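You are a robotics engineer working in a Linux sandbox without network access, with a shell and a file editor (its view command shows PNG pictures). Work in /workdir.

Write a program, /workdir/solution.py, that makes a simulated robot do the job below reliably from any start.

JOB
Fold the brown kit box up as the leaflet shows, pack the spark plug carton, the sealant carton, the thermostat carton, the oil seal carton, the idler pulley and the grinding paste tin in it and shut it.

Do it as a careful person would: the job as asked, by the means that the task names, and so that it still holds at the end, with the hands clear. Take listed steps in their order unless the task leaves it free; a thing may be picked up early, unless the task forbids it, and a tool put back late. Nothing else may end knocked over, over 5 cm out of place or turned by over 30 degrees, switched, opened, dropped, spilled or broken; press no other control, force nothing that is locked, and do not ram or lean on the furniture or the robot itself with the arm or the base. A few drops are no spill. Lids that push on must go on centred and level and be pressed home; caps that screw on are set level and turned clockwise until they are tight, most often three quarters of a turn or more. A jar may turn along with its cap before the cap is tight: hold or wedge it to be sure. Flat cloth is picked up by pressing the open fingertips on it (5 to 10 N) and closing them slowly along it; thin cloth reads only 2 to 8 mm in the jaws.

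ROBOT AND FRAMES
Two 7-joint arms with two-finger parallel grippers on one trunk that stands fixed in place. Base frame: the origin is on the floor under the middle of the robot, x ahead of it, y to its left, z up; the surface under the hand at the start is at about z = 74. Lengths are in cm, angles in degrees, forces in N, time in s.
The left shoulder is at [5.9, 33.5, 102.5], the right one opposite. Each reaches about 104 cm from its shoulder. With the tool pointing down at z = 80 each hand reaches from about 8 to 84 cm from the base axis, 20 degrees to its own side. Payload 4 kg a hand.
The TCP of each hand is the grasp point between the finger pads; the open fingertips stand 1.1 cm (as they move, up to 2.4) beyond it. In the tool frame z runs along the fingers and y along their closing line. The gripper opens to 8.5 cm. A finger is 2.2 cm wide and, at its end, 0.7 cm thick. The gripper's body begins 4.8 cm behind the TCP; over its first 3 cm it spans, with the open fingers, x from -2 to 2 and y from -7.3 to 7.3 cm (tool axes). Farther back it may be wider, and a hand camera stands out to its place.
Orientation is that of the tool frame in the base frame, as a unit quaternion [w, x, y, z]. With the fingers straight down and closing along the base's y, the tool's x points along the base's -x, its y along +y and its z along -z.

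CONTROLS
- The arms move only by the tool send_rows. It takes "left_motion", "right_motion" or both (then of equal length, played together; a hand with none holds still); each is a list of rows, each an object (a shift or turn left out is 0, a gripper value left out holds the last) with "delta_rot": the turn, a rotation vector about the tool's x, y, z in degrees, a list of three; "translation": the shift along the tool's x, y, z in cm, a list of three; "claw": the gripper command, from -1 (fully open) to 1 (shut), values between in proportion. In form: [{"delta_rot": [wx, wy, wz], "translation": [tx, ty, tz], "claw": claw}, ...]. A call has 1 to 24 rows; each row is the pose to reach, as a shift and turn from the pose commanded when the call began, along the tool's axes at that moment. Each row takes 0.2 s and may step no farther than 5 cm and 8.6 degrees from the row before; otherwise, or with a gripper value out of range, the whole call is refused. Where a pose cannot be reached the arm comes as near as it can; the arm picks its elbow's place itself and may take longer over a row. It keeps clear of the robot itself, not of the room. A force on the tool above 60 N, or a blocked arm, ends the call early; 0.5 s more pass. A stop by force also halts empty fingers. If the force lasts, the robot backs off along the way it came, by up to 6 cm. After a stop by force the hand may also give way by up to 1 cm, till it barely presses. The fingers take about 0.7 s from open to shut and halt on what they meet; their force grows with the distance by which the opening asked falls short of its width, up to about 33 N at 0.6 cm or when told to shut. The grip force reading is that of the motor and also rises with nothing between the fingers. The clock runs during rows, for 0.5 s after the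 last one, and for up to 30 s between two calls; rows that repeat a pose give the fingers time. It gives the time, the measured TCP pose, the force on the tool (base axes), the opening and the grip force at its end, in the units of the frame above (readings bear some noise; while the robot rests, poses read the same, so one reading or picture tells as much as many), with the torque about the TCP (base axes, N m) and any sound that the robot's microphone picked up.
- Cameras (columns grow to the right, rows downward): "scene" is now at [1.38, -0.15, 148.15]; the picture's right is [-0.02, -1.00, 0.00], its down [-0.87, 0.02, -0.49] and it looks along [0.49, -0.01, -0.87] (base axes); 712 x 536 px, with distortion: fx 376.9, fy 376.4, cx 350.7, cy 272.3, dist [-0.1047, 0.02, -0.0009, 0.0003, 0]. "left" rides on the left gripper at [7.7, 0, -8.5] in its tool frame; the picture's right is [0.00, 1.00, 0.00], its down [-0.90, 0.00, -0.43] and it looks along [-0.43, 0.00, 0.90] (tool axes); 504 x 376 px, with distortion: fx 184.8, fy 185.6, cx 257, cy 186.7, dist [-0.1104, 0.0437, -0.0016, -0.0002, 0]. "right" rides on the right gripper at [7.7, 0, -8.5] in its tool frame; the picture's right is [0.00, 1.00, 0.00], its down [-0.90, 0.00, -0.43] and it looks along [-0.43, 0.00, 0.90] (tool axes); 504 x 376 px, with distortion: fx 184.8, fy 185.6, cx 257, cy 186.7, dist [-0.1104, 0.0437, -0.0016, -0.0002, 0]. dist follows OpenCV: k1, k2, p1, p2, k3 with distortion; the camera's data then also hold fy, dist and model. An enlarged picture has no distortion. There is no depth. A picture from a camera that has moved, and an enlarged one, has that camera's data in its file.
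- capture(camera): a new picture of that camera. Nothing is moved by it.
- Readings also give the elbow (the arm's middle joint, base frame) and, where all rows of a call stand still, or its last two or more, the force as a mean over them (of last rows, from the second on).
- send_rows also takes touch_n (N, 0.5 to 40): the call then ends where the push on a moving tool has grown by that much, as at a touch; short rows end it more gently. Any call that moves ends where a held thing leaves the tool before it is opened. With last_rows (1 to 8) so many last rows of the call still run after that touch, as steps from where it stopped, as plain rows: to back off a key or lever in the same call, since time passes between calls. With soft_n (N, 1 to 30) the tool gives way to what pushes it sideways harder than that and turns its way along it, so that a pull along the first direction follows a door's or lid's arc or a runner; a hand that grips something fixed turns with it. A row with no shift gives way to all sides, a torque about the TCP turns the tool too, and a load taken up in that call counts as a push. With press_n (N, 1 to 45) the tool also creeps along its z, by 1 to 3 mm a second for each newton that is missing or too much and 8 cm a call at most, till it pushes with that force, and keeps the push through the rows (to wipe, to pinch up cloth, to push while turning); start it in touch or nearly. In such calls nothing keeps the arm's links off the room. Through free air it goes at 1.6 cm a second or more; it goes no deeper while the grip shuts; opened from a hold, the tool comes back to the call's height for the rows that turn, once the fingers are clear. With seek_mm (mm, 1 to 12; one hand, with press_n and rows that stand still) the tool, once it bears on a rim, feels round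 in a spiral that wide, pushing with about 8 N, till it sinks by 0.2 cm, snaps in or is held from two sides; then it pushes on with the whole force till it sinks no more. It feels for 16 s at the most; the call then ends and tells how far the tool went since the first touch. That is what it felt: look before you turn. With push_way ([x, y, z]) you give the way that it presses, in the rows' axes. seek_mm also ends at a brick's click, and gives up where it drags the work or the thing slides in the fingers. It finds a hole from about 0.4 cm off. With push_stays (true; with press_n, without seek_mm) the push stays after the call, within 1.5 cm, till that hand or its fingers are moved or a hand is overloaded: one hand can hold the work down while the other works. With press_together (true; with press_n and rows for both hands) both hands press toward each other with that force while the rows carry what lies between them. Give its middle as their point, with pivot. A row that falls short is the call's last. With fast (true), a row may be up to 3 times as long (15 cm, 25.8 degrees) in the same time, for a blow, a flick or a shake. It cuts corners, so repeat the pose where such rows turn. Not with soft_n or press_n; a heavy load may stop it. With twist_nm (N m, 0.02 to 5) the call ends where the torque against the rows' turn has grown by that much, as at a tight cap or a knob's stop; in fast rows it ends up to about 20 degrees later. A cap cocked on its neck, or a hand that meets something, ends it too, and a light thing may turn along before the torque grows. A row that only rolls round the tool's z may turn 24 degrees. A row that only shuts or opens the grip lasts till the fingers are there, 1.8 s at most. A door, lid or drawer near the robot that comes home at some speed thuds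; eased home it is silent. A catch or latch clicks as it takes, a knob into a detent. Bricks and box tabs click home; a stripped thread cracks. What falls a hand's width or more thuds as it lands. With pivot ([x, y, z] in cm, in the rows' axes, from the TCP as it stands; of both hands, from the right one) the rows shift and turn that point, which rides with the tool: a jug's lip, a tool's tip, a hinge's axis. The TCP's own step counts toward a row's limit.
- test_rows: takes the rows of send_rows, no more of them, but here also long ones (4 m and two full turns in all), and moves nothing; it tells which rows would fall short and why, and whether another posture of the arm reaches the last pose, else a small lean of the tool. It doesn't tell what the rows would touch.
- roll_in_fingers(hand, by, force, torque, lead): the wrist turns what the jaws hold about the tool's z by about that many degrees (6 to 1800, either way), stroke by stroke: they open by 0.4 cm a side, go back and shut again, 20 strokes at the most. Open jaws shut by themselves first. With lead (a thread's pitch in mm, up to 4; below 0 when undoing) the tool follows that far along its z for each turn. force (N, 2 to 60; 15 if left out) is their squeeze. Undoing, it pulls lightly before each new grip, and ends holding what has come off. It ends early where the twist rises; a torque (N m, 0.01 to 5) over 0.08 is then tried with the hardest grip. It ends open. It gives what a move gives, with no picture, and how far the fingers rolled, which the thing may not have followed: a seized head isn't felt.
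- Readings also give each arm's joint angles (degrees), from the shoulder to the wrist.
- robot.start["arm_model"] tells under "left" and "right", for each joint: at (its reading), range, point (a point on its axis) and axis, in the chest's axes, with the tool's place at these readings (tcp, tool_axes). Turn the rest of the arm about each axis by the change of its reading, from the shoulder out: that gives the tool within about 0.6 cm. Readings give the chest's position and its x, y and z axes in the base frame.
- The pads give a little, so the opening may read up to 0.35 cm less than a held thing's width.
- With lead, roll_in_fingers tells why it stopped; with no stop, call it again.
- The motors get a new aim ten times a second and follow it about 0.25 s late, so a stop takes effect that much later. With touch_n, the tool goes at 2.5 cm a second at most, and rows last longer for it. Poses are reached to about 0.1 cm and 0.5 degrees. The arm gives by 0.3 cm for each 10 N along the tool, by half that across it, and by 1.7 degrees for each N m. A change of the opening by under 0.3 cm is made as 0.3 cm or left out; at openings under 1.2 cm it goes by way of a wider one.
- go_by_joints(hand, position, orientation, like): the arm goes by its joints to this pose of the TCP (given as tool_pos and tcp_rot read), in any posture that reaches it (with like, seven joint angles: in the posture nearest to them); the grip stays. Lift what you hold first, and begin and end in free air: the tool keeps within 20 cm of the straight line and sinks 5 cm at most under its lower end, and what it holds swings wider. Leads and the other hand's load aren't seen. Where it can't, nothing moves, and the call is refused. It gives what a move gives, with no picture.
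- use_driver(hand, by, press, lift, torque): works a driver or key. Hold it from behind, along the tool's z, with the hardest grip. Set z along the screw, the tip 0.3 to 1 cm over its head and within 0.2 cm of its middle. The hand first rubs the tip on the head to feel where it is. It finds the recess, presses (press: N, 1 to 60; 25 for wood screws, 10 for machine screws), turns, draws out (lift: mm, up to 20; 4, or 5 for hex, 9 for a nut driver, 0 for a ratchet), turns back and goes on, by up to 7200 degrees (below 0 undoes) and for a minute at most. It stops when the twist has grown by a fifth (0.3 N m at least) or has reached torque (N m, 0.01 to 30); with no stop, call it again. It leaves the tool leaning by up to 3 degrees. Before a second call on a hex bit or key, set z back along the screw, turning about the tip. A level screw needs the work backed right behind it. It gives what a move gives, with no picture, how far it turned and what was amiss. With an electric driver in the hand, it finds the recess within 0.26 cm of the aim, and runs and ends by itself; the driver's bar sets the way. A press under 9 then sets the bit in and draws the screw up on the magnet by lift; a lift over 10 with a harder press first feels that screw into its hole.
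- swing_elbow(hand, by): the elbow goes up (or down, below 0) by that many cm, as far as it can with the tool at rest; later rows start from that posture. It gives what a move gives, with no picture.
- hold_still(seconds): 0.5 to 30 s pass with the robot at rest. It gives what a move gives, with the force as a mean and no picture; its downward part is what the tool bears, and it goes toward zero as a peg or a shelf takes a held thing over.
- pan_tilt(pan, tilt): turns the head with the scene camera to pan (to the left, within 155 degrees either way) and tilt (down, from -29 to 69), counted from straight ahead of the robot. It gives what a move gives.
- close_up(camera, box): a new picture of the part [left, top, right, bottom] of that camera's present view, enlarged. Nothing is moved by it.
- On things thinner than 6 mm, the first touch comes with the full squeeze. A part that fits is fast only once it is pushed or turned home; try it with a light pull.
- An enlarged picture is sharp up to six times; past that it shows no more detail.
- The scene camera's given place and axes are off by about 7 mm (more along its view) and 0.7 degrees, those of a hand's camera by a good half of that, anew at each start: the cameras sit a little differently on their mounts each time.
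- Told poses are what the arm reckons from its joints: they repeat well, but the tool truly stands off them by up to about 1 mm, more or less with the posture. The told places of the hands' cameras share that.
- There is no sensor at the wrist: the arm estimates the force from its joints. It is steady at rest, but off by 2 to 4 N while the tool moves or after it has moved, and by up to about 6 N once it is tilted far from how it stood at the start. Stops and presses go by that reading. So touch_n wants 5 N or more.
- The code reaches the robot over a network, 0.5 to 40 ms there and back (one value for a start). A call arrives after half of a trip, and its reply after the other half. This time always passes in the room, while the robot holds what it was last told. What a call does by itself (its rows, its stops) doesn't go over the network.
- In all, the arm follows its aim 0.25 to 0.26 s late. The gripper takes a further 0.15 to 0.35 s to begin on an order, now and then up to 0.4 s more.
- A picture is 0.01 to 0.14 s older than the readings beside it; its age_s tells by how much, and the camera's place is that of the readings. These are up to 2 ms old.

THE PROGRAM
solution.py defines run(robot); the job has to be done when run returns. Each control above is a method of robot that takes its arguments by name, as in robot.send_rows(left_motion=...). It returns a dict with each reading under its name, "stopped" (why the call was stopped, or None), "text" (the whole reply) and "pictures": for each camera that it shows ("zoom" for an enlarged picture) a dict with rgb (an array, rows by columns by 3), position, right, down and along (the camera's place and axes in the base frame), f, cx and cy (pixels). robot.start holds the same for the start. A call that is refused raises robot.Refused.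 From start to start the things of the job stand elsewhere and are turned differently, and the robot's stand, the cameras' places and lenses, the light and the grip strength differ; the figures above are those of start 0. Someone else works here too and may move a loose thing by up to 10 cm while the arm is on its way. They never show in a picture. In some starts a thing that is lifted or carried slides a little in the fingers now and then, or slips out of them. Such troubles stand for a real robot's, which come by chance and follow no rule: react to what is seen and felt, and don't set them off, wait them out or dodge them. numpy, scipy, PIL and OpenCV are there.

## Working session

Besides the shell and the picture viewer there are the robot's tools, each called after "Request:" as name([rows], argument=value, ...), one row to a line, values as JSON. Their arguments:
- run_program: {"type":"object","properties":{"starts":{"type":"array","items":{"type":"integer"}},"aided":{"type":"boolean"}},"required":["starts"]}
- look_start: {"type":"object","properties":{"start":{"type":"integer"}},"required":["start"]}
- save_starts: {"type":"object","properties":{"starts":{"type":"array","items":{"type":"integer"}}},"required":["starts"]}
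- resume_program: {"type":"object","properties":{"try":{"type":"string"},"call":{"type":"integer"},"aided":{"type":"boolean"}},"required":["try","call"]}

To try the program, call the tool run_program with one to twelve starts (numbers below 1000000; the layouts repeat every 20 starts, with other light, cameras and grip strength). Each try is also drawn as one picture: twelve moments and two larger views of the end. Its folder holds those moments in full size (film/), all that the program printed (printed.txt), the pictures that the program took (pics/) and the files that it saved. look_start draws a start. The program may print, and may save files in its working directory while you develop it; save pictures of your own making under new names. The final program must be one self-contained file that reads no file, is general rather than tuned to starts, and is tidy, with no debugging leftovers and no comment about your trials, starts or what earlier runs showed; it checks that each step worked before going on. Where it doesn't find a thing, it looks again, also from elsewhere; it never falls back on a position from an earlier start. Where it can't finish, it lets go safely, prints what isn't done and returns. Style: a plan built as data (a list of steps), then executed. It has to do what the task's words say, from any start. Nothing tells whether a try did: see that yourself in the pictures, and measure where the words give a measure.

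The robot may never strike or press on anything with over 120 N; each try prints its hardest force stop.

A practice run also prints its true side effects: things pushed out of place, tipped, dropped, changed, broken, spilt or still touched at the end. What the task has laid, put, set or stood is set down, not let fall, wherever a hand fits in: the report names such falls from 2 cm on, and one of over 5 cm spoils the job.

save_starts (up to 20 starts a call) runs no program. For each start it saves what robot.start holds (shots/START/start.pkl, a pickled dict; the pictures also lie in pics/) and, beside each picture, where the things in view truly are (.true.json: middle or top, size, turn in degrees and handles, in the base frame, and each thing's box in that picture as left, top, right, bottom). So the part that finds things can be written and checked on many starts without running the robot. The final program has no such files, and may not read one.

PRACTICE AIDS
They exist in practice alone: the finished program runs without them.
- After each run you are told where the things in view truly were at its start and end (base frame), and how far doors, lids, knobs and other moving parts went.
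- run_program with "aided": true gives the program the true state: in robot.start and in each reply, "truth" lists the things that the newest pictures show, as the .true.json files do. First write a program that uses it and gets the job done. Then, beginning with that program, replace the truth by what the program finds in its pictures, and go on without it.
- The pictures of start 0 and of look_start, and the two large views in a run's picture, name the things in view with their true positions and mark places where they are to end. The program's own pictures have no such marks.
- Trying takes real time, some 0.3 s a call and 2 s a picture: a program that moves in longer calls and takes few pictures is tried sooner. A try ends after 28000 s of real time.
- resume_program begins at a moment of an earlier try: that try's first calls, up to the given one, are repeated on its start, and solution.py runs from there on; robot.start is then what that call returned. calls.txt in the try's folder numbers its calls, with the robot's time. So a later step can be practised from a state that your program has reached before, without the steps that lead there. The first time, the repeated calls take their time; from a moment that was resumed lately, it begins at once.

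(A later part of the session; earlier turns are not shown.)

```bash
cd /workdir; cat src/e_ready.py src/f_fold.py
```

```text
# ---------------------------------------------------------------- getting ready

POSTURE = [-48, 50, -115, 106, -136, -98, 19]
# Where fingers come down beside the blank, in the box frame.
FINGER_ROOM = [(0, -22.5), (0, 36.2)] + [(s * x, y) for s in (-1, 1)
                                         for x, y in ((17.8, 23), (19, 0), (19, 10.5), (19, -10.5))]
BLANK = cKDTree(np.concatenate([along_outline(panel.outline, 0.7)[0] for panel in PANELS.values()]))


def turn_wrists(work):
    """Bring the arms into the posture in which the hands can turn and lean as the folds need."""
    arms = work.arms
    ready = {hand: Pose(vec(36, 28 * SIDE[hand], 104), upright(own_side(hand)), SHUT) for hand in HANDS}
    arms.move({hand: [ready[hand]._replace(axes=arms.aims[hand].axes)] for hand in HANDS})
    for hand, pose in ready.items():
        x, y, z, w = Rotation.from_matrix(pose.axes).as_quat().tolist()
        arms.call('go_by_joints', hand=hand, position=pose.tcp.tolist(), orientation=[w, x, y, z], like=POSTURE)
        arms.settle(hand)
        if arms.now[hand + '_joint angles'][5] > 0:
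            raise Trouble(f'the {hand} wrist has not turned over')
    arms.call('pan_tilt', pan=-5, tilt=54)


def find_blank(work):
    """Find the flat blank, and use it to learn how the three cameras truly sit."""
    work.arms.move({hand: [parked(hand)] for hand in HANDS})
    overview = work.view('scene')
    work.box = search_box(overview, Place(54, -10, 0), {}, 26, 54)
    views = [overview, work.close_view()]
    for camera, tips in ((own_side, {'left': (0, 25, 17), 'right': (0, -11, 17)}),
                         (lambda hand: -X, {'left': (-9, 19, 9), 'right': (-9, -12, 9)})):
        work.travel({hand: tip_at(work.box.world(tips[hand]), upright(camera(hand))) for hand in HANDS})
        views += [work.view(hand) for hand in HANDS]
    box, mounts, agreeing = calibrate(views, work.box)
    if agreeing < 40:
        raise Trouble('the cameras do not agree about the blank')
    work.box, work.mounts = box, mounts


def survey(work):
    """Find the table's edge, the leaflet and the six parts."""
    view = work.overview
    work.edge = find_table_edge(view, work.box)[1]
    work.leaflet = find_leaflet(view, work.box)[1]
    slope = work.leaflet.axes() @ turn(Y, 27)
    work.arms.leaflet = Block(work.leaflet.world(0 * Z), slope, (0, -21.5, 0), (6, 21.5, 31))
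    for name in PARTS:
        locate(work, name, view)


def edge_risk(work, place, point):
    """A panel is lifted from the table or from clear beyond its edge, but not from right at the edge."""
    overhang = -work.edge.local(place.world((*point, 0)))[0]
    return max(0, min(overhang + 3.2, 1.8 - overhang))


def leaflet_risk(work, place, points):
    x, y, _ = work.leaflet.local(place.world(np.c_[points, np.zeros(len(points))])).T
    gap = np.hypot(np.minimum(x, 0), np.maximum(np.abs(y) - 21, 0)) - np.maximum(x, 0) * (np.abs(y) < 21)
    return 0.3 * max(0, 3.5 - gap.min()) + 4 * max(0, 1.3 - gap.min())


def wall_risk(work, place, side):
    if side < 0:
        return 3 * edge_risk(work, place, (-16, 0))
    return leaflet_risk(work, place, [(19.5, 0)]) + 0.3 * max(0, place.x - 55)


def glide(start, end):
    """The places that the blank passes on its way."""
    count = int(start.away(end) / 1.5 + abs(end.yaw - start.yaw) / 3) + 1
    return [Place(*p) for p in np.linspace(start, end, count + 1)]


def room_left(work, station, points):
    """How far these points on the table are from the blank's way and from the fingers' room."""
    flat = [place.local(points)[..., :2] for place in glide(work.box, station)]
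    fingers = np.minimum(cKDTree(FINGER_ROOM).query(flat[-1])[0],
                         np.linalg.norm(flat[0] - (19 * work.first_side, 0), axis=-1))
    return np.minimum(BLANK.query(flat)[0].min(0) - 1.0, fingers - 2.6)


def in_the_way(work, station):
    return [name for name, place in work.parts.items()
            if room_left(work, station, place.world(footprint(name, 1.6))).min() < 0]


def choose_station(work):
    """Choose the wall that is raised first, and the place to which the blank is then moved by it."""
    def risk(place):
        floor = work.edge.local(place.world([(-10.65, -8, 0), (-10.65, 8, 0), (-11.4, 23, 0)]))[:, 0].min()
        return (3 * edge_risk(work, place, (-14.7, 23)) + 4 * max(0, 1.2 - floor)
                + (wall_risk(work, place, -1) if work.first_side > 0 else 0)
                + leaflet_risk(work, place, [(19.5, y) for y in range(-12, 13, 3)] + [(18.2, 23)])
                + 0.5 * max(0, place.x - 55) + 0.3 * max(0, 44 - place.x)
                + 0.008 * (place.y + 9) ** 2 + 0.006 * place.yaw ** 2 + 0.01 * place.away(work.box))

    work.first_side = min((-1, 1), key=lambda side: wall_risk(work, work.box, side) + 0.2 * side)
    places = [Place(*p) for p in product(np.arange(39, 58, 0.5), range(-17, -1), range(-9, 10, 3))]
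    least = np.inf
    for cost, place in sorted((risk(place), place) for place in places):
        if cost >= least:
            break
        cost += 0.6 * len(in_the_way(work, place))
        if cost < least:
            least, work.station = cost, place


def free_spot(work, name, hand):
    """The nearest bare place on the table where a part is out of the way."""
    part, place = PARTS[name], work.parts[name]
    tones, points = work.overview.plan(Place(52, -5, 0), 0, 36, 66, 1.0)
    table = work.tables['scene']
    bare = neutral(tones) & (np.abs(warmth(tones) - warmth(table)) < 0.13) & (tones[..., 1] > table[1] - 0.6)
    bare &= (work.edge.local(points)[..., 0] > 0) & work.overview.shows(work.overview.pixels(points))
    bare |= (np.hypot(points[..., 0] - place.x, points[..., 1] - place.y) < part.length / 2 + 4) & (
        work.edge.local(points)[..., 0] > 0)
    clear = cv2.distanceTransform(np.pad(bare, 1).astype(np.uint8), cv2.DIST_L2, 5)[1:-1, 1:-1]
    reach = np.linalg.norm(points[..., :2] - SHOULDERS[hand][:2], axis=-1)
    spots = points[(clear > part.length / 2 + 2) & (reach > 29) & (reach < 68)]
    blocks = work.blocks(name)
    for x, y, _ in sorted(spots, key=lambda p: np.hypot(p[0] - place.x, p[1] - place.y)):
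        rim = place._replace(x=x, y=y).world(footprint(name, 1.6))
        if (room_left(work, work.station, rim).min() > 1.2 and blocks[0].gap(rim) > 7
                and all(block.gap(rim + Z) > 3.2 for block in blocks[1:])):
            return place._replace(x=x, y=y)
    raise Trouble(f'there is no free spot for the {name}')


def clear_the_way(work):
    """Set aside the parts that lie where the blank or the fingers have to go."""
    for name in in_the_way(work, work.station):
        hand = nearer_hand(work, name)
        grip = sight(work, name, hand)
        spot = free_spot(work, name, hand)
        level = grip._replace(side=0)
        carry(work, name, hand, grip, level, spot)
        sight(work, name, hand, level)
        work.stand_aside(hand)
    if in_the_way(work, work.station):
        raise Trouble('a part is still in the way')

# ---------------------------------------------------------------- folding

WALLS = {-1: 'near wall', 1: 'far wall'}


def holding(hand, spot, z, lean=25):
    return at(*spot, z, upright(own_side(hand), own_side(hand), lean))


def leaning(angle, camera=-1):
    """Fingers that close along y, with the wrist leant toward the lid's side."""
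    return turn(-X, angle) @ upright(camera * X)


def take_places(work, hand, first, spot, lean=25):
    """One hand goes to its first pose while the other comes to press the card down at a spot."""
    other, before = OTHER[hand], work.box
    work.travel({hand: first.shifted(Z * max(0, 9 - first.tip()[2])).placed(before),
                 other: holding(other, spot, 9, lean).placed(before)})
    work.look()
    if work.box.away(before) > 2 or abs(work.box.yaw - before.yaw) > 8:
        raise Trouble('the box has been moved')
    work.move({hand: [first], other: [holding(other, spot, z, lean) for z in (1.5, 0.3, -1.0)]})
    if work.arms.force(other)[2] < 8:
        raise Trouble(f'the {other} hand does not bear on the card')


def beside(name, camera):
    """Makes poses of the shut fingers by their distance out from a panel's hinge and their height."""
    panel = PANELS[name]
    hinge, out = vec(*panel.hinge, 0), vec(*panel.out, 0)
    return lambda r, z, tilt=0: tip_at(hinge + out * r + Z * z, turn(np.cross(out, Z), tilt) @ upright(camera))


def peel(work, hand, pose, length, spot, top=44):
    """Lift a flat panel's edge by friction, then get the fingertip under it and push it up."""
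    edge = pose(length, 0).placed(work.box).tip()
    low = -0.1 if work.edge.local(edge)[0] < -0.5 else -0.6
    take_places(work, hand, pose(length + 1.6, 1.5, 8), spot)
    inward = [pose(length + r, z, 8) for r, z in ((1.6, 0.3), (1.6, low), (0.66, low), (-0.14, low), (-0.94, low))]
    upward = [pose(length * cos(a) - 0.94, length * sin(a), 8) for a in (0, 3, 7, *np.linspace(12, top, 7), top, top, top)]
    work.move({hand: inward + upward})
    under = [pose(length + r, z) for r, z in ((0.8, 3.5), (2.2, 1.4), (2, 0.1), (1, 0.1))]
    onward = [pose(length * cos(a) - 0.275 - 0.005 * a, 0.1 + length * (sin(a) - sin(15))) for a in (15, 20, 27, 35, 45, 58)]
    work.move({hand: under + onward})


def crease(work, hand, name, length, bend, spot, camera=None):
    """Fold a panel well past its place and keep it there a while, as it springs back."""
    pose, radius = beside(name, own_side(hand) if camera is None else camera), length - 1.05

    def bent(angle):
        return pose(radius * cos(angle) + 0.15 * sin(angle) + 0.66,
                    min(radius - 0.8, 0.15 + radius * sin(angle) - 0.15 * cos(angle)))

    peel(work, hand, pose, length, spot)
    work.move({hand: [bent(a) for a in np.linspace(95, bend, 8)] + [bent(bend)] * 16})
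    work.move({hand: [bent(a) for a in np.linspace(bend, 95, 4)[1:]] + [pose(2.2, length + 1.5)]})


def raise_side_wall(work, first):
    side = work.first_side if first else -work.first_side
    crease(work, 'right', WALLS[side], 5.35, 182, (-6 * side, 1))
    ears = [name for name, panel in PANELS.items() if panel.parent == WALLS[side]]
    work.angles.update(dict.fromkeys(ears, -30))
    work.loose.update(ears)
    work.confirm(WALLS[side], 78, 102)


def move_blank(work):
    """Take the blank by its standing wall and bring it to the station."""
    def grip(z, width):
        return at(10.65 * work.first_side, 0, z, upright(own_side('right')), width)

    if work.box.away(work.station) < 0.6 and abs(work.box.yaw - work.station.yaw) < 2:
        return
    work.travel({'right': grip(9, 3.5).placed(work.box)})
    work.look()
    held = grip(2.6, SHUT)
    work.move({'right': [grip(9, 3.5), held.opened(3.5)] + [held] * 4})
    if not 0.12 < work.arms.measured('right').width < 0.7:
        raise Trouble('the wall is not in the fingers')
    way = [held.shifted(0.4 * Z).placed(place) for place in glide(work.box, work.station)]
    work.arms.move({'right': way + [held.placed(work.station)] * 2})
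    work.box = work.station
    work.move({'right': [held.opened(3.5)] * 3 + [grip(9, 3.5)]})
    work.stand_aside('right')
    work.look()
    if work.box.away(work.station) > 1 or abs(work.box.yaw - work.station.yaw) > 3:
        raise Trouble('the blank is not at the station')


def fold_ear(work, hand, side):
    """Sweep the inner finger round a side wall's ear. Each hand does the ears of its own side."""
    end = SIDE[hand]

    def pose(out, along, width=4.2, z=2.0):
        return at(side * (10.65 + out + width / 2), end * (7.82 + along), z,
                  upright(own_side(hand), own_side(hand), 25), width)

    take_places(work, hand, pose(6, 1.5, 1.5), (0, -4 * end))
    sweep = [pose(*point) for point in (
        (5, 2.8, 2.4), (4, 3.8, 3.3), (2.7, 4.9), (1.4, 5.4), (0.2, 5.4), (-1, 5, 4.2, 1.8), (-1.9, 4.2, 4.2, 1.8),
        (-2.6, 3.2), (-3.1, 1.85, 4.2, 2.3), (-3.1, 0.6, 4.2, 2.5), (-3.1, -0.6, 3.7, 2.3), (-2.8, -1.7, 3.1),
        (-2.1, -2.7, 2.4), (-1.7, -3.1, 1.85))]
    work.move({hand: sweep + sweep[-1:] * 10})
    work.move({hand: [pose(-3, -2.2), pose(-3.2, -1.5), pose(-3.2, 1), pose(-3.2, 3), pose(-3.2, 5, 4.2, 8)]})
    work.confirm(f"{'near' if side < 0 else 'far'} {'front' if end < 0 else 'back'} ear", 72, 105)


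def straddle(y, z, width, lean, x=4.5):
    """The right hand open across the front wall, given by the tip of its outer finger."""
    return at(x, y + width / 2 * cos(lean), z + width / 2 * sin(lean), turn(X, lean) @ upright(X), width)


def raise_front_wall(work):
    """Stand the inner wall up, take it in the fingers and swing the front wall up by it."""
    def pose(r, z, tilt=0):
        return beside('inner wall', X)(r - 0.33, z, tilt)

    def grip(angle, lean, width, along=3.0, back=0.0):
        return at(0, -back - 8.15 - 5.97 * cos(angle) + along * sin(lean), 0.2 + 5.97 * sin(angle) + along * cos(lean),
                  leaning(lean, 1), width)

    peel(work, 'right', pose, 5.35, (0, 3.5), top=50)
    push = [pose(r, z) for r, z in ((0.5, 3.6), (-1.5, 3.4), (-3, 2.6), (-3, 2.6), (-3, 2.6), (-1, 3.6), (1.5, 6.5))]
    work.move({'right': push + [grip(0, 0, 6, 7, 1)] * 2 + [grip(0, 0, 6, 3, 1)] + [grip(0, 0, SHUT)] * 5})
    if not 0.12 < work.arms.measured('right').width < 0.7:
        raise Trouble('the inner wall is not in the fingers')
    work.move({'right': [grip(a, 0.2 * a, SHUT) for a in (6, 14, 24, 36, 48, 60, 72, 84, 84, 84, 84, 84)]})
    work.move({'right': [grip(84, 17, 4)] * 3 + [grip(70, 14, 4, 5), grip(60, 10, 4, 7.5), at(0, -18.5, 12, upright(X), 4),
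                                                 straddle(-19, 6, 5, 58), straddle(-17, 3.5, 5, 58)]})


def latch_front_wall(work):
    """Roll the inner wall over the ears, then press on the top and squeeze till its tabs click in."""
    def pinch(width, z=1.5):
        return at(4.5, -8.3 + max(width, 0.93) / 2, z, upright(X), width)

    def press(z, y=-7.9):
        return at(-6.5, y, z, upright(Y, unit(vec(-0.5, 1, 0)), 32))

    work.move({'right': [straddle(-12, 3.7, 5, 58), straddle(-10, 4.3, 5, 58)]
               + [straddle(-8.3, 4.5, width, 58) for width in (5, 4.5, 4, 3.5, 3.2, 3.2)]})
    work.move({'right': [straddle(-8.3, *key) for key in (
        (4.3, 2.8, 45), (4.0, 2.4, 30), (3.6, 2.1, 15), (3.0, 2.1, 0), (2.0, 2.1, 0), (1.5, 2.1, 0))]})
    work.move({'left': [holding('left', spot, z) for spot, z in (((0, 3.5), 1), ((-2, 4), 8), ((-6.5, 4), 8))]})
    work.arms.settle('left')
    work.move({'left': [press(z) for z in (8.5, 7, 6.2, 5.0, 4.2, 3.5, 3.5)]})
    work.arms.clicks = 0
    for _ in range(6):
        work.move({'right': [pinch(1.5)] * 3 + [pinch(SHUT)] * 5})
        work.move({'right': [pinch(1.5)] * 4})
        if work.arms.clicks >= 2:
            break
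    work.move({'left': [press(8), press(9, 4)]})
    work.move({'right': [pinch(2.4)] * 3 + [pinch(4, 3), pinch(4, 8)]})


def close_front(work):
    raise_front_wall(work)
    latch_front_wall(work)
    work.angles.update({'wall top': 88, 'inner wall': 92})
    work.confirm('front wall', 82, 98)


def fold_wing(work, side):
    name = 'near wing' if side < 0 else 'far wing'
    crease(work, 'left', name, 4.5, 170, (-4 * side, 21.5))
    work.confirm(name, 86, 108)


def fold_flap(work):
    crease(work, 'left', 'flap', 4.35, 115, (0, 16.5), camera=-X)
    work.confirm('flap', 35, 85)


def on_lid(back, lid, along, inward, x=0.0):
    """A point by its distance along the lid from the hinge, and off the lid's inner face."""
    return vec(x, 8.16 + 5.32 * cos(back) + along * cos(back + lid) - inward * sin(back + lid),
               0.15 + 5.32 * sin(back) + along * sin(back + lid) + inward * cos(back + lid))


def raise_lid(work):
    """Lift the lid by its near wing, then push it upright from behind to crease the back wall's hinge."""
    def grip(angle, width, inward=1.9):
        axes = turn(vec(0, cos(angle), sin(angle)), 4) @ turn(-X, 25 - 0.72 * angle) @ upright(Y)
        return tip_at(on_lid(angle, 0, 8.5, inward, -10.3 + 0.06 * inward), axes, width)

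    def push(angle):
        return tip_at(on_lid(angle, 0, 12, -0.6), leaning(50))

    take_places(work, 'left', grip(0, 3, 6.5), (2, 1.5), lean=18)
    work.move({'left': [grip(0, 3)] + [grip(0, SHUT)] * 4})
    if not 0.12 < work.arms.measured('left').width < 0.7:
        raise Trouble('the wing is not in the fingers')
    work.move({'left': [grip(a, SHUT) for a in (3, 8, 14, 20, 28, 36, 44, 52, 60)] + [grip(68, SHUT)] * 11})
    work.angles['back wall'] = 22
    work.loose.update(('back wall', 'lid', 'flap', 'near wing', 'far wing'))
    work.move({'left': [grip(68, 3)] * 3 + [grip(64, 3, 5), grip(60, 3, 9), at(-10, 12, 26, upright(Y)),
                                            at(0, 30, 22, leaning(30)), at(0, 32, 10, leaning(50)), at(0, 28, 4, leaning(50))]})
    work.move({'left': [push(a) for a in (15, 25, 35, 45, 55, 65, 75, 85)] + [push(93)] * 9})
    work.move({'left': [push(a) for a in (80, 65, 50, 38, 25)] + [at(0, 33, 6, leaning(50))]})
    work.confirm('back wall', 20, 60)


def shut_lid(work):
    """The left hand swings the lid over and presses it home; the right one tucks the flap in."""
    def push(back, lid):
        return tip_at(on_lid(back, lid, 11, -0.5), leaning(50 - 0.3 * lid))

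    def steady(z, y=-7.35):
        return at(0, y, z, leaning(-55, 1))

    def tuck(lid, flap, along=2.3):
        point = on_lid(90, lid, 15.25 + along * cos(flap) + 0.15 * sin(flap), along * sin(flap) - 0.15 * cos(flap))
        return tip_at(point + vec(0, -0.38, -0.54), leaning(-55, 1))

    work.travel({'left': at(0, 33, 10, leaning(50)).placed(work.box), 'right': steady(9).placed(work.box)})
    work.look()
    work.move({'left': [at(0, 29, 4, leaning(50)), push(25, 0)], 'right': [steady(z) for z in (9, 7, 6, 5.3)]})
    work.move({'left': [push(a, 0) for a in (35, 45, 55, 65, 75, 85, 90)] + [push(90, a) for a in (10, 20, 30, 36, 42, 48)]})
    work.move({'right': [steady(7, -9), steady(7, -14)]})
    work.move({'left': [push(90, a) for a in (56, 64, 69, 69)]})
    work.move({'right': [tuck(69, 50, 3.2)] + [tuck(69, flap) for flap in (70, 90, 105, 115, 115)]})
    work.move({'left': [push(90, a) for a in (72, 75, 78, 80, 80)], 'right': [tuck(a, 115) for a in (71, 73, 75, 77, 77)]})
    work.move({'right': [tuck(77, 115).shifted(vec(0, -2, 0.3)), steady(9, -15)]})
    work.move({'left': [push(90, a) for a in (84, 88, 91)] + [push(90, 93)] * 15})
    work.move({'left': [push(90, 93).shifted(Z * z) for z in (0.5, 1, 2, 4, 8)]})
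    work.angles.update({'back wall': 90, 'flap': 90})
    work.loose.clear()
    work.confirm('lid', 86, 98)
```

```bash
cd /workdir; cat src/g_pack.py src/h_run.py; cat dev/mk.py dev/wrap.py dev/log.sh dev/off.py dev/t5.py dev/show.py
```

```text
# ---------------------------------------------------------------- packing

# A grip in a part's own frame: the hand camera's bearing, the lean about the closing line, the
# lean across it, the shift toward the camera, the fingertips' height and the opening to spare.
Grip = namedtuple('Grip', 'bearing lean side shift depth spare')
# A part is set down at the first point of its track, then slid along it; the fingers close across.
Slot = namedtuple('Slot', 'across shift track')
SLOTS = {
    'spark plug carton': Slot('x', 0, [(-4.2, -1), (-6.3, -2.3)]),
    'idler pulley': Slot('x', 0, [(-0.3, 3.9), (-1.5, 4.75), (-6.1, 4.75)]),
    'sealant carton': Slot('y', 1.8, [(3.4, 3.3), (3.4, 5.8)]),
    'thermostat carton': Slot('x', 0, [(3.8, -2), (6.1, -3.9)]),
    'grinding paste tin': Slot('x', 0, [(0.5, 1.1), (1.5, 1.6), (6.4, 1.6)]),
    'oil seal carton': Slot('y', 0, [(-0.3, -1.4)])}


def in_box(work, place):
    x, y, _ = work.box.local(place.world(0 * Z))
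    return bool(work.angles.get('front wall')) and abs(x) < 10 and abs(y) < 7.5


def grip_pose(work, name, grip, place, spare=None):
    """The hand on a part that lies at this place; with no opening to spare it is shut."""
    width = PARTS[name].width
    axes = turn(Z, grip.bearing) @ upright(X)
    tip = axes[:, 0] * grip.shift + Z * (grip.depth + CARD * in_box(work, place))
    axes = turn(axes[:, 1], grip.lean) @ turn(axes[:, 0], grip.side) @ axes
    return tip_at(tip, axes, width).opened(SHUT if spare is None else min(WIDE, width + spare)).placed(place)


def hover(work, name, grip):
    pose = grip_pose(work, name, grip, work.parts[name], WIDE)
    return pose.shifted(-8.5 * pose.axes[:, 2])


def nearer_hand(work, name):
    return 'left' if work.box.local(work.parts[name].world(0 * Z))[1] > 6 else 'right'


def choose_grip(work, name, hand):
    """The most upright grip that is within reach and leaves room for the hand."""
    part, place, blocks = PARTS[name], work.parts[name], work.blocks(name)
    period = 15 if part.band is None else 90 if part.length == part.width else 180
    options = []
    for bearing, lean, side, spare in product(
            range(0, 360, period), range(-18, 25, 6), range(-18, 19, 6), (2.6, 1.4)):
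        swing = abs(wrapped(place.yaw + bearing - 90 * SIDE[hand]))
        depth = min(1.0, part.height / 3) + abs(sin(side)) * (part.width + spare) / 3
        if swing <= 100:
            cost = 0.002 * swing + 0.03 * abs(lean) + 0.06 * abs(side) + 0.4 * (spare < 2)
            options.append((cost, Grip(bearing, lean, side, SLOTS[name].shift, depth, spare)))
    best = (np.inf, None)
    for cost, grip in sorted(options):
        if cost >= best[0]:
            break
        pose = grip_pose(work, name, grip, place, grip.spare)
        if 26.5 < np.linalg.norm(pose.wrist() - SHOULDERS[hand]) < 71:
            gap = min(block.gap(pose.body()) for block in blocks)
            best = min(best, (cost + 3 * max(0, 1 - gap) + 10 * max(0, -gap), grip))
    if best[1] is None:
        raise Trouble(f'the {name} is out of reach')
    return best[1]


def spot_part(work, view, name, near, span):
    """Look for a part in a view, and note where it lies. Tells whether it was there."""
    def allowed(points):
        free = np.ones(points.shape[:2], bool)
        if span > 5:
            for place in work.vacant[name]:
                free &= np.hypot(points[..., 0] - place.x, points[..., 1] - place.y) > 3
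            behind, along, _ = np.moveaxis(work.leaflet.local(points), -1, 0)
            free &= ((behind < 0) | (np.abs(along) > 21)) & (work.edge.local(points)[..., 0] > -1)
        return free

    score, place = find_part(view, name, near, span, CARD * in_box(work, near), allowed)
    if score > (0.56 if span > 5 else 0.45):
        work.parts[name] = place
        return True
    return False


def locate(work, name, view=None):
    """Search the table for a part: with the scene camera, then from elsewhere with the hands' cameras."""
    middle = Place(58, -8, 0)
    if view and spot_part(work, view, name, middle, 66):
        return
    work.travel({hand: parked(hand) for hand in HANDS})
    if spot_part(work, work.view('scene'), name, middle, 66):
        return
    for x, y in ((0, 0), (0, 35), (0, -30), (18, 35), (18, -30)):
        hand = 'left' if y > 0 else 'right'
        goal = at(x, y, 22, upright(own_side(hand)), WIDE).placed(work.box)
        work.travel({hand: goal, OTHER[hand]: parked(OTHER[hand])})
        if spot_part(work, work.view(hand), name, Place(*goal.tcp[:2], 0), 28):
            return
    raise Trouble(f'the {name} is not to be seen')


def sight(work, name, hand, grip=None):
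    """Bring a hand over a part and measure the part's place with its camera. Gives a grip for it."""
    for _ in range(4):
        aimed = work.parts[name]
        work.travel({hand: hover(work, name, grip or choose_grip(work, name, hand))})
        view = work.view(hand)
        if not (spot_part(work, view, name, aimed, 3) or spot_part(work, view, name, aimed, 14)):
            work.vacant[name] = [aimed]
            locate(work, name)
        elif work.parts[name].away(aimed) < 2.5:
            return choose_grip(work, name, hand)
        grip = None
    raise Trouble(f'the {name} does not lie still')


def take(work, name, hand, grip):
    """Come down round a part, gently, and shut the fingers on it."""
    place, width = work.parts[name], PARTS[name].width
    around = grip_pose(work, name, grip, place, grip.spare)
    work.arms.move({hand: [around.shifted(-height * around.axes[:, 2]) for height in (7.5, 3.2, 3.2)]})
    work.arms.lower(hand, around, 0.4)
    work.arms.move({hand: [work.arms.aims[hand].opened(SHUT)] * 2})
    if abs(work.arms.measured(hand).width - width + 0.1) > 0.45:
        raise Trouble(f'the {name} is not in the fingers')


def let_go(work, name, hand, spare=1.0):
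    pose = work.arms.aims[hand].opened(PARTS[name].width + spare)
    work.arms.move({hand: [pose] * 3 + [pose.shifted(5 * Z)]})
    work.carried.pop(hand, None)


def carry(work, name, hand, grip, level, goal):
    """Pick a part up with one grip and set it down, flat, with the levelled one."""
    take(work, name, hand, grip)
    start, end = work.arms.aims[hand], grip_pose(work, name, level, goal)
    work.carried[hand] = (name, start)
    work.arms.move({hand: [start.shifted(Z)] + work.route(hand, end.shifted(4.5 * Z))}, carrying=True)
    if work.arms.measured(hand).width < PARTS[name].width - 0.6:
        raise Trouble(f'the {name} has slipped out')
    work.arms.lower(hand, end, 1.2, carrying=True)
    work.parts[name] = goal
    let_go(work, name, hand, 1.4)


def slot_place(work, name, hand, point, bearing):
    """The place of a part that is held at this bearing, at a point of its track."""
    camera = 90 * SIDE[hand] if SLOTS[name].across == 'x' else 180
    return Place(*work.box.world((*point, 0))[:2], work.box.yaw + camera - bearing)


def slide_grip(work, name):
    """A grip high on a part in the box, so that the knuckles clear the walls."""
    part = PARTS[name]
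    bearing = wrapped(slot_place(work, name, 'right', (0, 0), 0).yaw - work.parts[name].yaw)
    if part.band:
        period = 90 if part.length == part.width else 180
        bearing = period * round(bearing / period)
    return Grip(bearing, 0, 0, SLOTS[name].shift, min(1.6, part.height - 0.7), 1.4)


def pack(work, name):
    """Carry a part into the box, then slide it to its place there with the right hand."""
    track = SLOTS[name].track
    if not in_box(work, work.parts[name]):
        hand = nearer_hand(work, name)
        grip = sight(work, name, hand)
        work.look()
        level = grip._replace(side=0, depth=min(1.0, PARTS[name].height / 3))
        carry(work, name, hand, grip, level, slot_place(work, name, hand, track[0], grip.bearing))
        work.stand_aside('left')
    for _ in range(3):
        sight(work, name, 'right', slide_grip(work, name))
        if not in_box(work, work.parts[name]):
            raise Trouble(f'the {name} is not in the box')
        grip = slide_grip(work, name)
        places = [slot_place(work, name, 'right', point, grip.bearing) for point in track]
        short = work.parts[name].away(places[-1])
        if short < 0.6:
            return work.stand_aside('right')
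        take(work, name, 'right', grip)
        way = [grip_pose(work, name, grip, place).shifted(0.1 * Z) for place in places[1 if short > 1.5 else -1:] or places]
        work.arms.move({'right': way}, step=1.0, carrying=True)
        work.parts[name] = places[-1]
        let_go(work, name, 'right', 0.7)
    raise Trouble(f'the {name} does not stay in its place')

# ---------------------------------------------------------------- the plan

Step = namedtuple('Step', 'name skill arguments', defaults=[()])
TRIES = 3
PLAN = [
    Step('turn the wrists over', turn_wrists),
    Step('find the blank', find_blank),
    Step('find the parts', survey),
    Step('choose where to fold', choose_station),
    Step('clear the way', clear_the_way),
    Step('raise the first side wall', raise_side_wall, (True,)),
    Step('move the blank', move_blank),
    Step('raise the second side wall', raise_side_wall, (False,)),
    Step('fold the far front ear in', fold_ear, ('right', 1)),
    Step('fold the near front ear in', fold_ear, ('right', -1)),
    Step('fold the far back ear in', fold_ear, ('left', 1)),
    Step('fold the near back ear in', fold_ear, ('left', -1)),
    Step('roll the front wall over the ears', close_front),
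    Step('fold the near wing', fold_wing, (-1,)),
    Step('fold the far wing', fold_wing, (1,)),
    Step('fold the flap', fold_flap),
    Step('raise the lid', raise_lid),
    *(Step(f'pack the {name}', pack, (name,)) for name in SLOTS),
    Step('shut the lid', shut_lid)]


def recover(work):
    """Put back what is still held, let go of the card, and bring the hands clear."""
    arms = work.arms
    arms.settle(*HANDS)
    for hand, (name, start) in list(work.carried.items()):
        if arms.measured(hand).width > 1.5:
            work.travel({hand: start.shifted(3.5 * Z)})
            arms.move({hand: [start.shifted(Z), start]})
            let_go(work, name, hand)
        work.carried.pop(hand, None)
    for hand in HANDS:
        pose = arms.measured(hand)
        if pose.width > 0.12:
            pose = pose.opened(min(WIDE, pose.width + 1.5))
        arms.move({hand: [pose] * 3 + [pose.shifted(Z * max(0, TABLE + 12 - pose.tip()[2]))]})
    if work.box:
        work.stand_aside(*HANDS)


def attempt(work, step):
    for _ in range(TRIES):
        try:
            step.skill(work, *step.arguments)
            return True
        except Trouble as trouble:
            print(f'{step.name}: {trouble}')
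        try:
            recover(work)
        except Trouble as trouble:
            print(f'clearing the hands: {trouble}')
    return False


def run(robot):
    work = Work(robot)
    for number, step in enumerate(PLAN):
        if not attempt(work, step):
            print('Not done:', '; '.join(left.name for left in PLAN[number:]))
            return
    print('The box is folded, packed and shut.')
# usage: mk.py [final] ['dict(...)' options] [state.pkl] [extra.py]
import sys,glob,base64,pickle,py_compile
src=''.join(open(f).read() for f in sorted(glob.glob('/workdir/src/*.py')))
if 'final' not in sys.argv:
    opt='{}'; st=None; extra=''
    for a in sys.argv[1:]:
        if a.endswith('.pkl'): b=open(a,'rb').read(); st=base64.b64encode(b).decode(); print('resume at call',pickle.loads(b)[1])
        elif a.endswith('.py'): extra+=open(a).read()
        else: opt=f'dict({a})'
    src+=f'\nOPT={opt}\nSTATE={st!r}\n'+open('/workdir/dev/wrap.py').read()+extra
open('/workdir/solution.py','w').write(src); py_compile.compile('/workdir/solution.py',doraise=True)

# ======================= development wrapper
import pickle, builtins, base64, time as _time
np.set_printoptions(precision=2, suppress=True, linewidth=220)
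_log=open('log.txt','w'); _jl=open('joints.txt','w'); _st={'n':0,'truth':{},'k':0,'step':''}
def log(*a): _log.write(' '.join(str(np.round(x,2)) if isinstance(x,(float,np.floating)) else str(x) for x in a)+'\n'); _log.flush()
def print(*a): builtins.print(*a); log('!!',*a)
TN={'near wall':'left side','far wall':'right side','near wing':'left lid wing','far wing':'right lid wing','flap':'lid flap'}
def tname(n): return 'brown kit box '+TN.get(n,n.replace('near','left').replace('far','right'))
def tangles(): return {n:_st['truth'][tname(n)]['now'] for n in PANELS if tname(n) in _st['truth']}
def short(): return ' '.join(f"{''.join(w[0] for w in n.split()) if ' ' in n and 'wing' not in n else n.replace('near ','n').replace('far ','f') if 'wing' in n else n}={v:.0f}" if n!='front wall' else f'FW={v:.0f}' for n,v in tangles().items() if abs(v)>1.5 and n in _st['seen'])
def tbox():
    b=_st['truth'].get('brown kit box')
    if not b: return None
    ys=[]
    for n in('near wall','far wall','front wall','back wall'):
        t=_st['truth'].get(tname(n))
        if t and n in _st['seen']: ys.append(b['yaw']+wrapped(heading(t['axis'])-b['yaw'],90))
    return Place(*b['centre'][:2],float(np.mean(ys+[b['yaw']])))
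_call=Arms.call
def _c(self,control,**k):
    r=_call(self,control,**k); _st['n']+=1
    if r.get('truth'):
        _st['truth'].update({t['name']:t for t in r['truth']}); names={t['name'] for t in r['truth']}; _st['seen']={n for n in PANELS if tname(n) in names}; _st['names']=names
    h=re.findall(r'heard:.*',r['text'])
    if control=='send_rows' and (OPT.get('verbose') and any(v in _st['step'] for v in OPT['verbose']) or r['stopped'] or h):
        w=_st['work']; B=w.box or Place(0,0,0)
        log('   ',_st['n'],f"{r['clock']:.0f}s",short() if _st['truth'] else '',*[f"|{x[0]} tip{B.local(self.measured(x).tip()).round(1)} F{(self.force(x)@B.axes()).round()} w{self.measured(x).width:.2f}" for x in HANDS if x+'_motion' in k],*h,(r['stopped'] or '')[:90])
    if control=='send_rows' and r.get('truth'):
        for x,(name,_) in _st['work'].carried.items():
            t=[t for t in r['truth'] if t['name']==name]; P=self.measured(x)
            if t and x+'_motion' in k: log('      held',_st['n'],((t[0]['centre']-P.tip())@P.axes).round(1),'yaw',round(wrapped(t[0]['yaw']-heading(P.axes[:,0]),90)),'tilt',t[0]['tilt'],f'w{P.width:.2f}',self.force(x).round())
    if control in('send_rows','go_by_joints'):
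        _jl.write(f"{_st['n']} {_st['step'][-16:]} "+' | '.join(f"{np.round(r[x+'_joint angles']).astype(int)} tip{self.measured(x).tip().round().astype(int)} att{attitude(x,self.measured(x).axes).round().astype(int)}" if x+'_motion' in k or k.get('hand')==x else '' for x in HANDS)+'\n'); _jl.flush()
    if control=='send_rows' and re.search('short|reach',r['text']): log('    TEXT',[l for l in r['text'].split('\n') if re.search('short|reach',l)],self.now['left_joint angles'],self.now['right_joint angles'])
    if control=='send_rows':
        for x in HANDS:
            q=np.abs(r[x+'_joint angles']); m=(vec(175,126,175,145,175,117,175)-q); _st['jm']=min(_st.get('jm',(99,'')),(round(m.min()),f'{x[0]}{m.argmin()+1}'))
            _st['fm']=max(_st.get('fm',0),np.linalg.norm(r[x+'_ft_force']))
    return r
Arms.call=_c
_view=Work.view
def _v(self,camera,around=None):
    v=_view(self,camera,around); _st['k']+=1; v.k=_st['k']
    if OPT.get('save',1):
        pic={k:x for k,x in v.picture.items() if k!='rgb'}
        pickle.dump(dict(pic=pic,png=cv2.imencode('.png',np.asarray(v.picture['rgb']))[1],hidden=cv2.imencode('.png',v.hidden)[1],camera=camera,mount=v.mount,step=_st['step'],box=self.box and tuple(self.box),angles=dict(self.angles),loose=set(self.loose),
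          parts={k:tuple(p) for k,p in self.parts.items()},tables=self.tables,tbox=_st['truth'] and tbox() and tuple(tbox()),tangles=tangles(),truth={k:t for k,t in _st['truth'].items() if k in _st.get('names',())},edge=self.edge and tuple(self.edge),leaflet=self.leaflet and tuple(self.leaflet),n=_st['n']),open(f'view{v.k:03}.pkl','wb'))
    return v
Work.view=_v
_fit=fit_box
def fit_box(*a,**k):
    r=_fit(*a,**k); _st['agree']=r[1]; return r
def moved():
    for n in PARTS:
        t=_st['truth'].get(n)
        if t:
            old=_st.setdefault('pp',{}).get(n); _st['pp'][n]=t['centre']
            if old and n not in _st['step'] and not in_box(_st['work'],Place(*t['centre'][:2],0)) and np.linalg.norm(np.subtract(old,t['centre']))>0.7: log('    MOVED',n,old,t['centre'])
_look=Work.look
def _l(self):
    before=self.box; v=_look(self); t=_st['truth'] and tbox()
    log('    look',v.k,f"agree {_st['agree']:.2f} moved",vec(*self.box)-before,*(['err',vec(*self.box)-t] if t else []))
    if OPT.get('true_box'): self.box=t
    moved()
    return v
Work.look=_l
_hinge=Work.hinge
def _h(self,name):
    m=_hinge(self,name); t=tangles().get(name)
    log('    hinge',_st['k']-1,name,'true',t,'seen',m,'|',short() if t is not None else '')
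    return t if OPT.get('true_hinges') else m
Work.hinge=_h
_spot=spot_part
def spot_part(work,view,name,near,span,*a):
    t=_st['truth'].get(name); ok=None
    if not OPT.get('true_parts'): ok=_spot(work,view,name,near,span,*a)
    else:
        if t: work.parts[name]=Place(*t['centre'][:2],t['yaw'])
        ok=bool(t)
    p=work.parts.get(name); B=work.box
    log('    part',view.k,name[:7],ok,f"score {_st.get('score',0):.2f}",*(['at',(B.local(p.world(0*Z))[:2] if in_box(work,p) else vec(p.x,p.y)).round(1)] if p else []),*(['err',vec(p.x-t['centre'][0],p.y-t['centre'][1],wrapped(p.yaw-t['yaw'],90) if PARTS[name].band else 0).round(1),f"z{t['centre'][2]-74:.1f} tilt",t['tilt']] if t and p else []))
    return ok
_fp=find_part
def find_part(*a,**k):
    r=_fp(*a,**k); _st['score']=r[0]; return r
def _pack_state(w):
    d={k:v for k,v in w.__dict__.items() if k not in('arms','overview','parts','carried')}
    d={k:(('Place',tuple(v)) if isinstance(v,Place) else v) for k,v in d.items()}
    o=w.overview
    return dict(d=d,parts={k:tuple(p) for k,p in w.parts.items()},aims={h:tuple(p) for h,p in w.arms.aims.items()},leaflet=w.arms.leaflet and tuple(w.arms.leaflet),truth=_st['truth'],
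       overview=o and (dict(o.picture,rgb=None),cv2.imencode('.jpg',np.asarray(o.picture['rgb']))[1],o.mount))
def run(robot):
    work=Work(robot); _st['work']=work; first=0; _st['seen']=set(PANELS)
    if robot.start.get('truth'): _st['truth'].update({t['name']:t for t in robot.start['truth']})
    if STATE:
        first,n,s=pickle.loads(base64.b64decode(STATE)); _st['n']=n
        for k,v in s['d'].items(): setattr(work,k,Place(*v[1]) if isinstance(v,tuple) and v[:1]==('Place',) else v)
        work.parts={k:Place(*p) for k,p in s['parts'].items()}; work.arms.aims={h:Pose(*p) for h,p in s['aims'].items()}; work.arms.leaflet=s['leaflet'] and Block(*s['leaflet'])
        if s['overview']: work.overview=View(dict(s['overview'][0],rgb=cv2.imdecode(s['overview'][1],1)),'scene',s['overview'][2])
        if robot.start.get('truth'): _st['truth']={**s['truth'],**_st['truth']}
    for number,step in enumerate(PLAN):
        if number<first or number in OPT.get('skip',()): continue
        if number>OPT.get('last',99): break
        pickle.dump((number,_st['n'],_pack_state(work)),open(f'state{number:02}.pkl','wb')); _st['step']=step.name; _st.pop('jm',0); _st.pop('fm',0)
        log(f"#{number} {step.name} call {_st['n']} t={work.arms.now['clock']:.0f}")
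        ok=attempt(work,step)
        if step.skill is find_blank and work.box: log('    mounts',*[v.round(2) for v in work.mounts.values()],*(['err',vec(*work.box)-tbox()] if _st['truth'] else []))
        if step.skill is choose_station: log('    box',vec(*work.box),'edge',vec(*work.edge),'leaflet',vec(*work.leaflet),'station',vec(*work.station),work.first_side)
        if _st.get('jm',(99,))[0]<8 or _st.get('fm',0)>40: log('    joint margin',_st.get('jm'),'force',_st.get('fm'))
        if not ok:
            print('Not done:', step.name); return
    log('END',work.arms.now['clock'],short() if _st['truth'] else '')
    if 'extra' in globals(): extra(work)
# log.sh n [pattern]: condensed logs of the last n runs
for d in $(ls -d /workdir/runs/* | tail -${1:-1}); do echo $d; python3 /workdir/dev/cond.py $d "$2"; done
# offline helpers: exec the source, load saved views
import glob,pickle,sys,time
exec(''.join(open(f).read() for f in sorted(glob.glob('/workdir/src/*.py'))))
np.set_printoptions(precision=2,suppress=True,linewidth=200)
def load(f):
    d=pickle.load(open(f,'rb'))
    v=View(dict(d['pic'],rgb=cv2.imdecode(d['png'],1)),d['camera'],d['mount'],d['tables'].get(d['camera'])); v.hidden=cv2.imdecode(d['hidden'],0); v.d=d; v.f=f
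    v.zoom=d['camera']=='scene' and d['pic'].get('dist') is None
    return v
def files(*pats): return [f for p in pats for f in sorted(glob.glob(f'/workdir/runs/{p}/view*.pkl'))]
def bgr(v): return np.ascontiguousarray(np.asarray(v.picture['rgb'])[...,::-1])
exec(open('/workdir/dev/off.py').read())
rng=np.random.default_rng(0); ok=lambda p: True
for run in sorted(r for p in sys.argv[1:] for r in glob.glob('/workdir/runs/'+p)):
    for l in open(run+'/log.txt'):
        m=re.match(r'\s+part (\d+) (.{7})',l)
        if not m: continue
        v=load(f'{run}/view{int(m[1]):03}.pkl'); name=[n for n in PARTS if n.startswith(m[2])][0]; t=v.d['truth'].get(name)
        if not t: continue
        fl=t['centre'][2]-74-PARTS[name].height/2; c=t['centre']
        near,span=(Place(58,-8,0),66) if v.camera=='scene' else (Place(*(c[:2]+rng.uniform(-1.5,1.5,2)),0),3)
        t0=time.time(); sc,p=find_part(v,name,near,span,fl,ok); t0=time.time()-t0
        sc2=find_part(v,name,near,max(span,14),fl,lambda q: np.hypot(q[...,0]-c[0],q[...,1]-c[1])>PARTS[name].length/2+3)[0]
        e=Place(*c[:2],t['yaw']).local(p.world(0*Z))[:2]
        print(run[-10:],m[1],v.camera,m[2],f'{sc:.2f} [{sc2:.2f}]',e,round(wrapped(p.yaw-t['yaw'])) if PARTS[name].band else '',f'floor {fl:.1f} {t0:.1f}s')
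# show.py run_dir out.png k1 k2 ... : montage of saved views
import sys,pickle,cv2,numpy as np
d=sys.argv[1]; ims=[]
for k in sys.argv[3:]:
    dd=d
    if ':' in k: dd,k=k.split(':'); dd='runs/'+dd
    v=pickle.load(open(f'{dd}/view{int(k):03}.pkl','rb'))
    im=cv2.imdecode(v['png'],1)[...,::-1].copy()
    s=min(660/im.shape[1],500/im.shape[0]); im=cv2.resize(im,None,fx=s,fy=s,interpolation=cv2.INTER_AREA)
    c=np.zeros((500,660,3),np.uint8); c[:im.shape[0],:im.shape[1]]=im[:500,:660]
    cv2.putText(c,f"{k} {v['camera']} {v['step']}",(5,15),0,0.5,(0,255,255),1); ims.append(c)
n=3 if len(ims)>4 else 2
while len(ims)%n: ims.append(np.zeros_like(ims[0]))
cv2.imwrite(sys.argv[2],np.vstack([np.hstack(ims[i:i+n]) for i in range(0,len(ims),n)]))
```

```bash
cd /workdir; cat dev/ed.py dev/cond.py; ls runs | tail -8; python3 dev/t5.py '059*' 2>&1 | grep -v scene | awk '{print}' | head -90
```

```text
def edit(path,*pairs):
    path='/workdir/'+path; s=open(path).read()
    for x,y in pairs:
        if isinstance(x,tuple):
            a=s.index(x[0]); b=s.index(x[1],a) if x[1] else len(s); s=s[:a]+y+s[b:]
        else:
            assert s.count(x)==1,(s.count(x),x); s=s.replace(x,y)
    open(path,'w').write(s)
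import sys,re
out='';
for l in open(sys.argv[1]+'/log.txt'):
    l=l.rstrip('\n'); s=None
    if l.startswith('#'):
        m=re.match(r'#(\d+) (.*) call (\d+)',l); s=f'\n#{m[1]} {m[2][-14:]}@{m[3]}' if int(m[1]) in (1,2,4,5,12,16) or int(m[1])>16 else f' #{m[1]}'
    elif m:=re.match(r'\s+look (\d+) agree (\S+) moved \[(.*?)\]( err \[(.*)\])?',l):
        mv=[float(x) for x in m[3].split()]; e=[float(x) for x in m[5].split()] if m[5] else [0,0,0]
        if float(m[2])<0.8 or max(abs(mv[0]),abs(mv[1]),abs(mv[2])/3)>0.8 or max(abs(e[0]),abs(e[1]),abs(e[2])/4)>0.25: s=f' <look{m[1]} {m[2]} mv{mv} e{e}>'
    elif m:=re.match(r'\s+hinge (\d+) (.*) true (\S+) seen (\S+)',l): s=f" {m[3][:4] if m[3]!='None' else ''}>{m[4]}"
    elif m:=re.match(r'\s+part (\d+) (.{7}) (\w+) score (\S+)( at \[(.*?)\])?( err \[(.*?)\] (z\S+) tilt (\S+))?',l):
        e=[float(x) for x in m[8].split()] if m[8] else None
        s=f" [{m[1]} {m[2][:3]}{'' if m[3]=='True' else ' NO'} {m[4]} {','.join(m[6].split()) if m[6] else ''}"+(f' e{e}' if e and max(abs(e[0]),abs(e[1]),abs(e[2])/8)>0.35 else '')+(f' {m[9]} tilt{m[10]}' if e and float(m[10])>3 else '')+']'
    elif 'held ' in l[:14]:
        if sys.argv[2:] and 'held' in sys.argv[2]: s='\n'+l
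    elif 'heard: click, click' in l and 'stopped' not in l: s=' clicks'
    elif 'the held thing left the tool' in l and re.match(r'\s+\d+ \d+s',l) and '#17' not in out: s=' (left)'
    elif 'joint margin' in l: s=' '+l.strip().replace('joint margin','jm').replace('force','F')
    elif l.startswith('    mounts'): s=' '+(l[l.index('err'):] if 'err' in l else '')
    elif re.match(r'\s+\d+ \d+s',l): s='\n    '+re.sub(r'(\d+s) .*?\|',r'\1 |',l.strip(),count=1) if not(sys.argv[2:] and 'angles' in sys.argv[2]) else '\n'+l
    else: s='\n'+l[:260]
    if s: out+=s
print(out.strip())
058_start0
058_start3
059_start100
059_start101
059_start102
059_start105
060_start101
061_start101
9_start100 42 left spark p 0.81 [0.27] [-0.08 -0.16] 1 floor 0.0 0.5s
9_start100 44 right spark p 0.81 [0.30] [-0.12 -0.01] 0 floor 0.3 0.6s
9_start100 45 right spark p 0.76 [0.29] [0.09 1.32] -180 floor 0.3 0.5s
9_start100 46 right idler p 0.86 [0.14] [-0.01 -0.07]  floor 0.0 0.0s
9_start100 48 right idler p 0.81 [0.18] [-0.06 -0.18]  floor 0.3 0.0s
9_start100 49 right idler p 0.57 [0.07] [ 0.06 -0.14]  floor 0.3 0.0s
9_start100 50 left sealant 0.83 [0.50] [ 0.14 -0.02] 0 floor -0.0 0.4s
9_start100 52 right sealant 0.68 [0.50] [-0.14 -0.09] 0 floor 0.3 0.7s
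9_start100 53 right sealant 0.65 [0.28] [-0.1  -0.07] 1 floor 0.3 0.7s
9_start100 54 right thermos 0.86 [0.33] [0.15 0.03] 0 floor 0.0 0.3s
9_start100 56 right thermos 0.83 [0.28] [ 0.19 -0.02] 0 floor 0.3 0.4s
9_start100 57 right thermos 0.62 [0.24] [ 0.58 -0.05] -1 floor 0.3 0.4s
9_start100 58 left grindin 0.80 [0.38] [-0.01  0.13]  floor -0.0 0.1s
9_start100 60 right grindin 0.68 [0.43] [0.17 0.11]  floor 0.2 0.1s
9_start100 61 right grindin 0.60 [0.38] [0.17 0.12]  floor 0.2 0.1s
9_start100 62 right oil sea 0.88 [0.26] [-0.12  0.01] 0 floor 0.0 0.4s
9_start100 64 right oil sea 0.64 [0.33] [-0.15 -0.17] 0 floor 0.3 0.3s
9_start101 7 left spark p 0.81 [0.28] [ 0.23 -0.02] 1 floor 0.0 0.5s
9_start101 8 left spark p 0.81 [0.29] [0.23 0.03] 1 floor 0.0 0.4s
9_start101 9 left sealant 0.84 [0.32] [ 0.2  -0.12] 0 floor -0.0 0.5s
9_start101 10 left sealant 0.84 [0.33] [ 0.15 -0.15] 0 floor -0.0 0.6s
9_start101 46 left spark p 0.81 [0.31] [0.19 0.03] 1 floor 0.0 0.5s
9_start101 48 right spark p 0.81 [0.31] [0.06 0.13] -1 floor 0.3 0.5s
9_start101 49 right spark p 0.78 [0.30] [-0.06  0.07] 0 floor 0.3 0.3s
9_start101 50 right idler p 0.90 [0.13] [0.17 0.  ]  floor 0.0 0.1s
9_start101 52 right idler p 0.83 [0.20] [0.17 0.02]  floor 0.3 0.1s
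9_start101 53 right idler p 0.55 [0.10] [ 0.12 -0.05]  floor 0.3 0.1s
9_start101 54 left sealant 0.83 [0.33] [ 0.12 -0.15] 0 floor -0.0 0.7s
9_start101 56 left sealant 0.84 [0.35] [ 0.16 -0.16] 0 floor -0.0 0.7s
9_start101 58 left sealant 0.84 [0.35] [ 0.17 -0.08] 0 floor -0.0 0.4s
9_start102 42 left spark p 0.83 [0.30] [ 0.02 -0.08] 0 floor 0.0 0.6s
9_start102 44 right spark p 0.81 [0.30] [0.01 0.1 ] 0 floor 0.3 0.4s
9_start102 45 right spark p 0.79 [0.29] [0.03 0.04] 0 floor 0.3 0.5s
9_start102 46 right idler p 0.86 [0.11] [-0.05 -0.01]  floor 0.0 0.1s
9_start102 48 right idler p 0.80 [0.20] [-0.1   0.04]  floor 0.3 0.1s
9_start102 49 right idler p 0.57 [0.11] [-0.09  0.07]  floor 0.3 0.1s
9_start102 50 left sealant 0.84 [0.34] [-0.07 -0.02] 0 floor -0.0 0.7s
9_start102 52 left sealant 0.78 [0.31] [-0.07 -0.12] 0 floor -0.0 0.4s
9_start102 53 left sealant 0.75 [0.42] [-0.17 -0.09] 0 floor -0.0 0.6s
9_start102 55 right sealant 0.71 [0.52] [-0.1   0.14] 0 floor 0.3 0.7s
9_start102 56 right sealant 0.65 [0.26] [-0.02  0.14] 0 floor 0.3 0.7s
9_start102 57 right thermos 0.80 [0.25] [-0.03 -0.1 ] 0 floor 0.0 0.3s
9_start102 59 right thermos 0.78 [0.30] [0.01 0.05] 0 floor 0.3 0.3s
9_start102 60 right thermos 0.63 [0.30] [0.06 1.51] -180 floor 0.3 0.4s
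9_start102 61 right thermos 0.60 [0.30] [0.04 1.44] -180 floor 0.3 0.8s
9_start102 62 right thermos 0.60 [0.29] [0.1  1.34] -180 floor 0.3 0.4s
9_start105 42 left spark p 0.83 [0.32] [ 0.04 -0.03] 0 floor 0.0 0.5s
9_start105 44 right spark p 0.79 [0.29] [-0.01 -0.06] -1 floor 0.3 0.5s
9_start105 45 right spark p 0.80 [0.27] [ 0.07 -0.06] -1 floor 0.3 0.4s
9_start105 46 right spark p 0.76 [0.28] [ 0.08 -0.03] 0 floor 0.3 0.5s
9_start105 47 right idler p 0.88 [0.11] [-0.06 -0.01]  floor 0.0 0.1s
9_start105 49 right idler p 0.82 [0.17] [-0.04  0.02]  floor 0.3 0.1s
9_start105 50 right idler p 0.56 [0.15] [-0.01 -0.  ]  floor 0.3 0.1s
9_start105 51 left sealant 0.79 [0.31] [ 0.09 -0.04] 0 floor -0.0 0.6s
9_start105 52 left sealant 0.83 [0.37] [ 0.01 -0.07] 0 floor -0.0 0.7s
9_start105 53 left sealant 0.85 [0.37] [-0.   -0.04] 0 floor -0.0 0.7s
9_start105 55 left sealant 0.86 [0.37] [ 0.03 -0.09] 0 floor -0.0 0.5s
9_start105 57 right sealant 0.69 [0.46] [ 0.04 -0.08] 0 floor 0.3 0.7s
9_start105 58 right sealant 0.67 [0.41] [0.05 0.  ] 0 floor 0.3 0.6s
9_start105 59 right thermos 0.85 [0.18] [-0.02  0.06] 0 floor 0.0 0.3s
9_start105 61 right thermos 0.83 [0.30] [-0.02 -0.03] -1 floor 0.3 0.4s
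9_start105 62 right thermos 0.63 [0.29] [0.46 0.07] -1 floor 0.3 0.4s
9_start105 63 left grindin 0.79 [0.46] [-0.1   0.02]  floor -0.0 0.1s
9_start105 65 right grindin 0.69 [0.46] [-0.    0.05]  floor 0.2 0.1s
9_start105 66 right grindin 0.58 [0.45] [-0.01 -0.  ]  floor 0.2 0.1s
9_start105 67 right oil sea 0.88 [0.33] [ 0.06 -0.04] 0 floor 0.0 0.3s
9_start105 69 right oil sea 0.72 [0.34] [ 0.06 -0.07] 0 floor 0.3 0.4s
```

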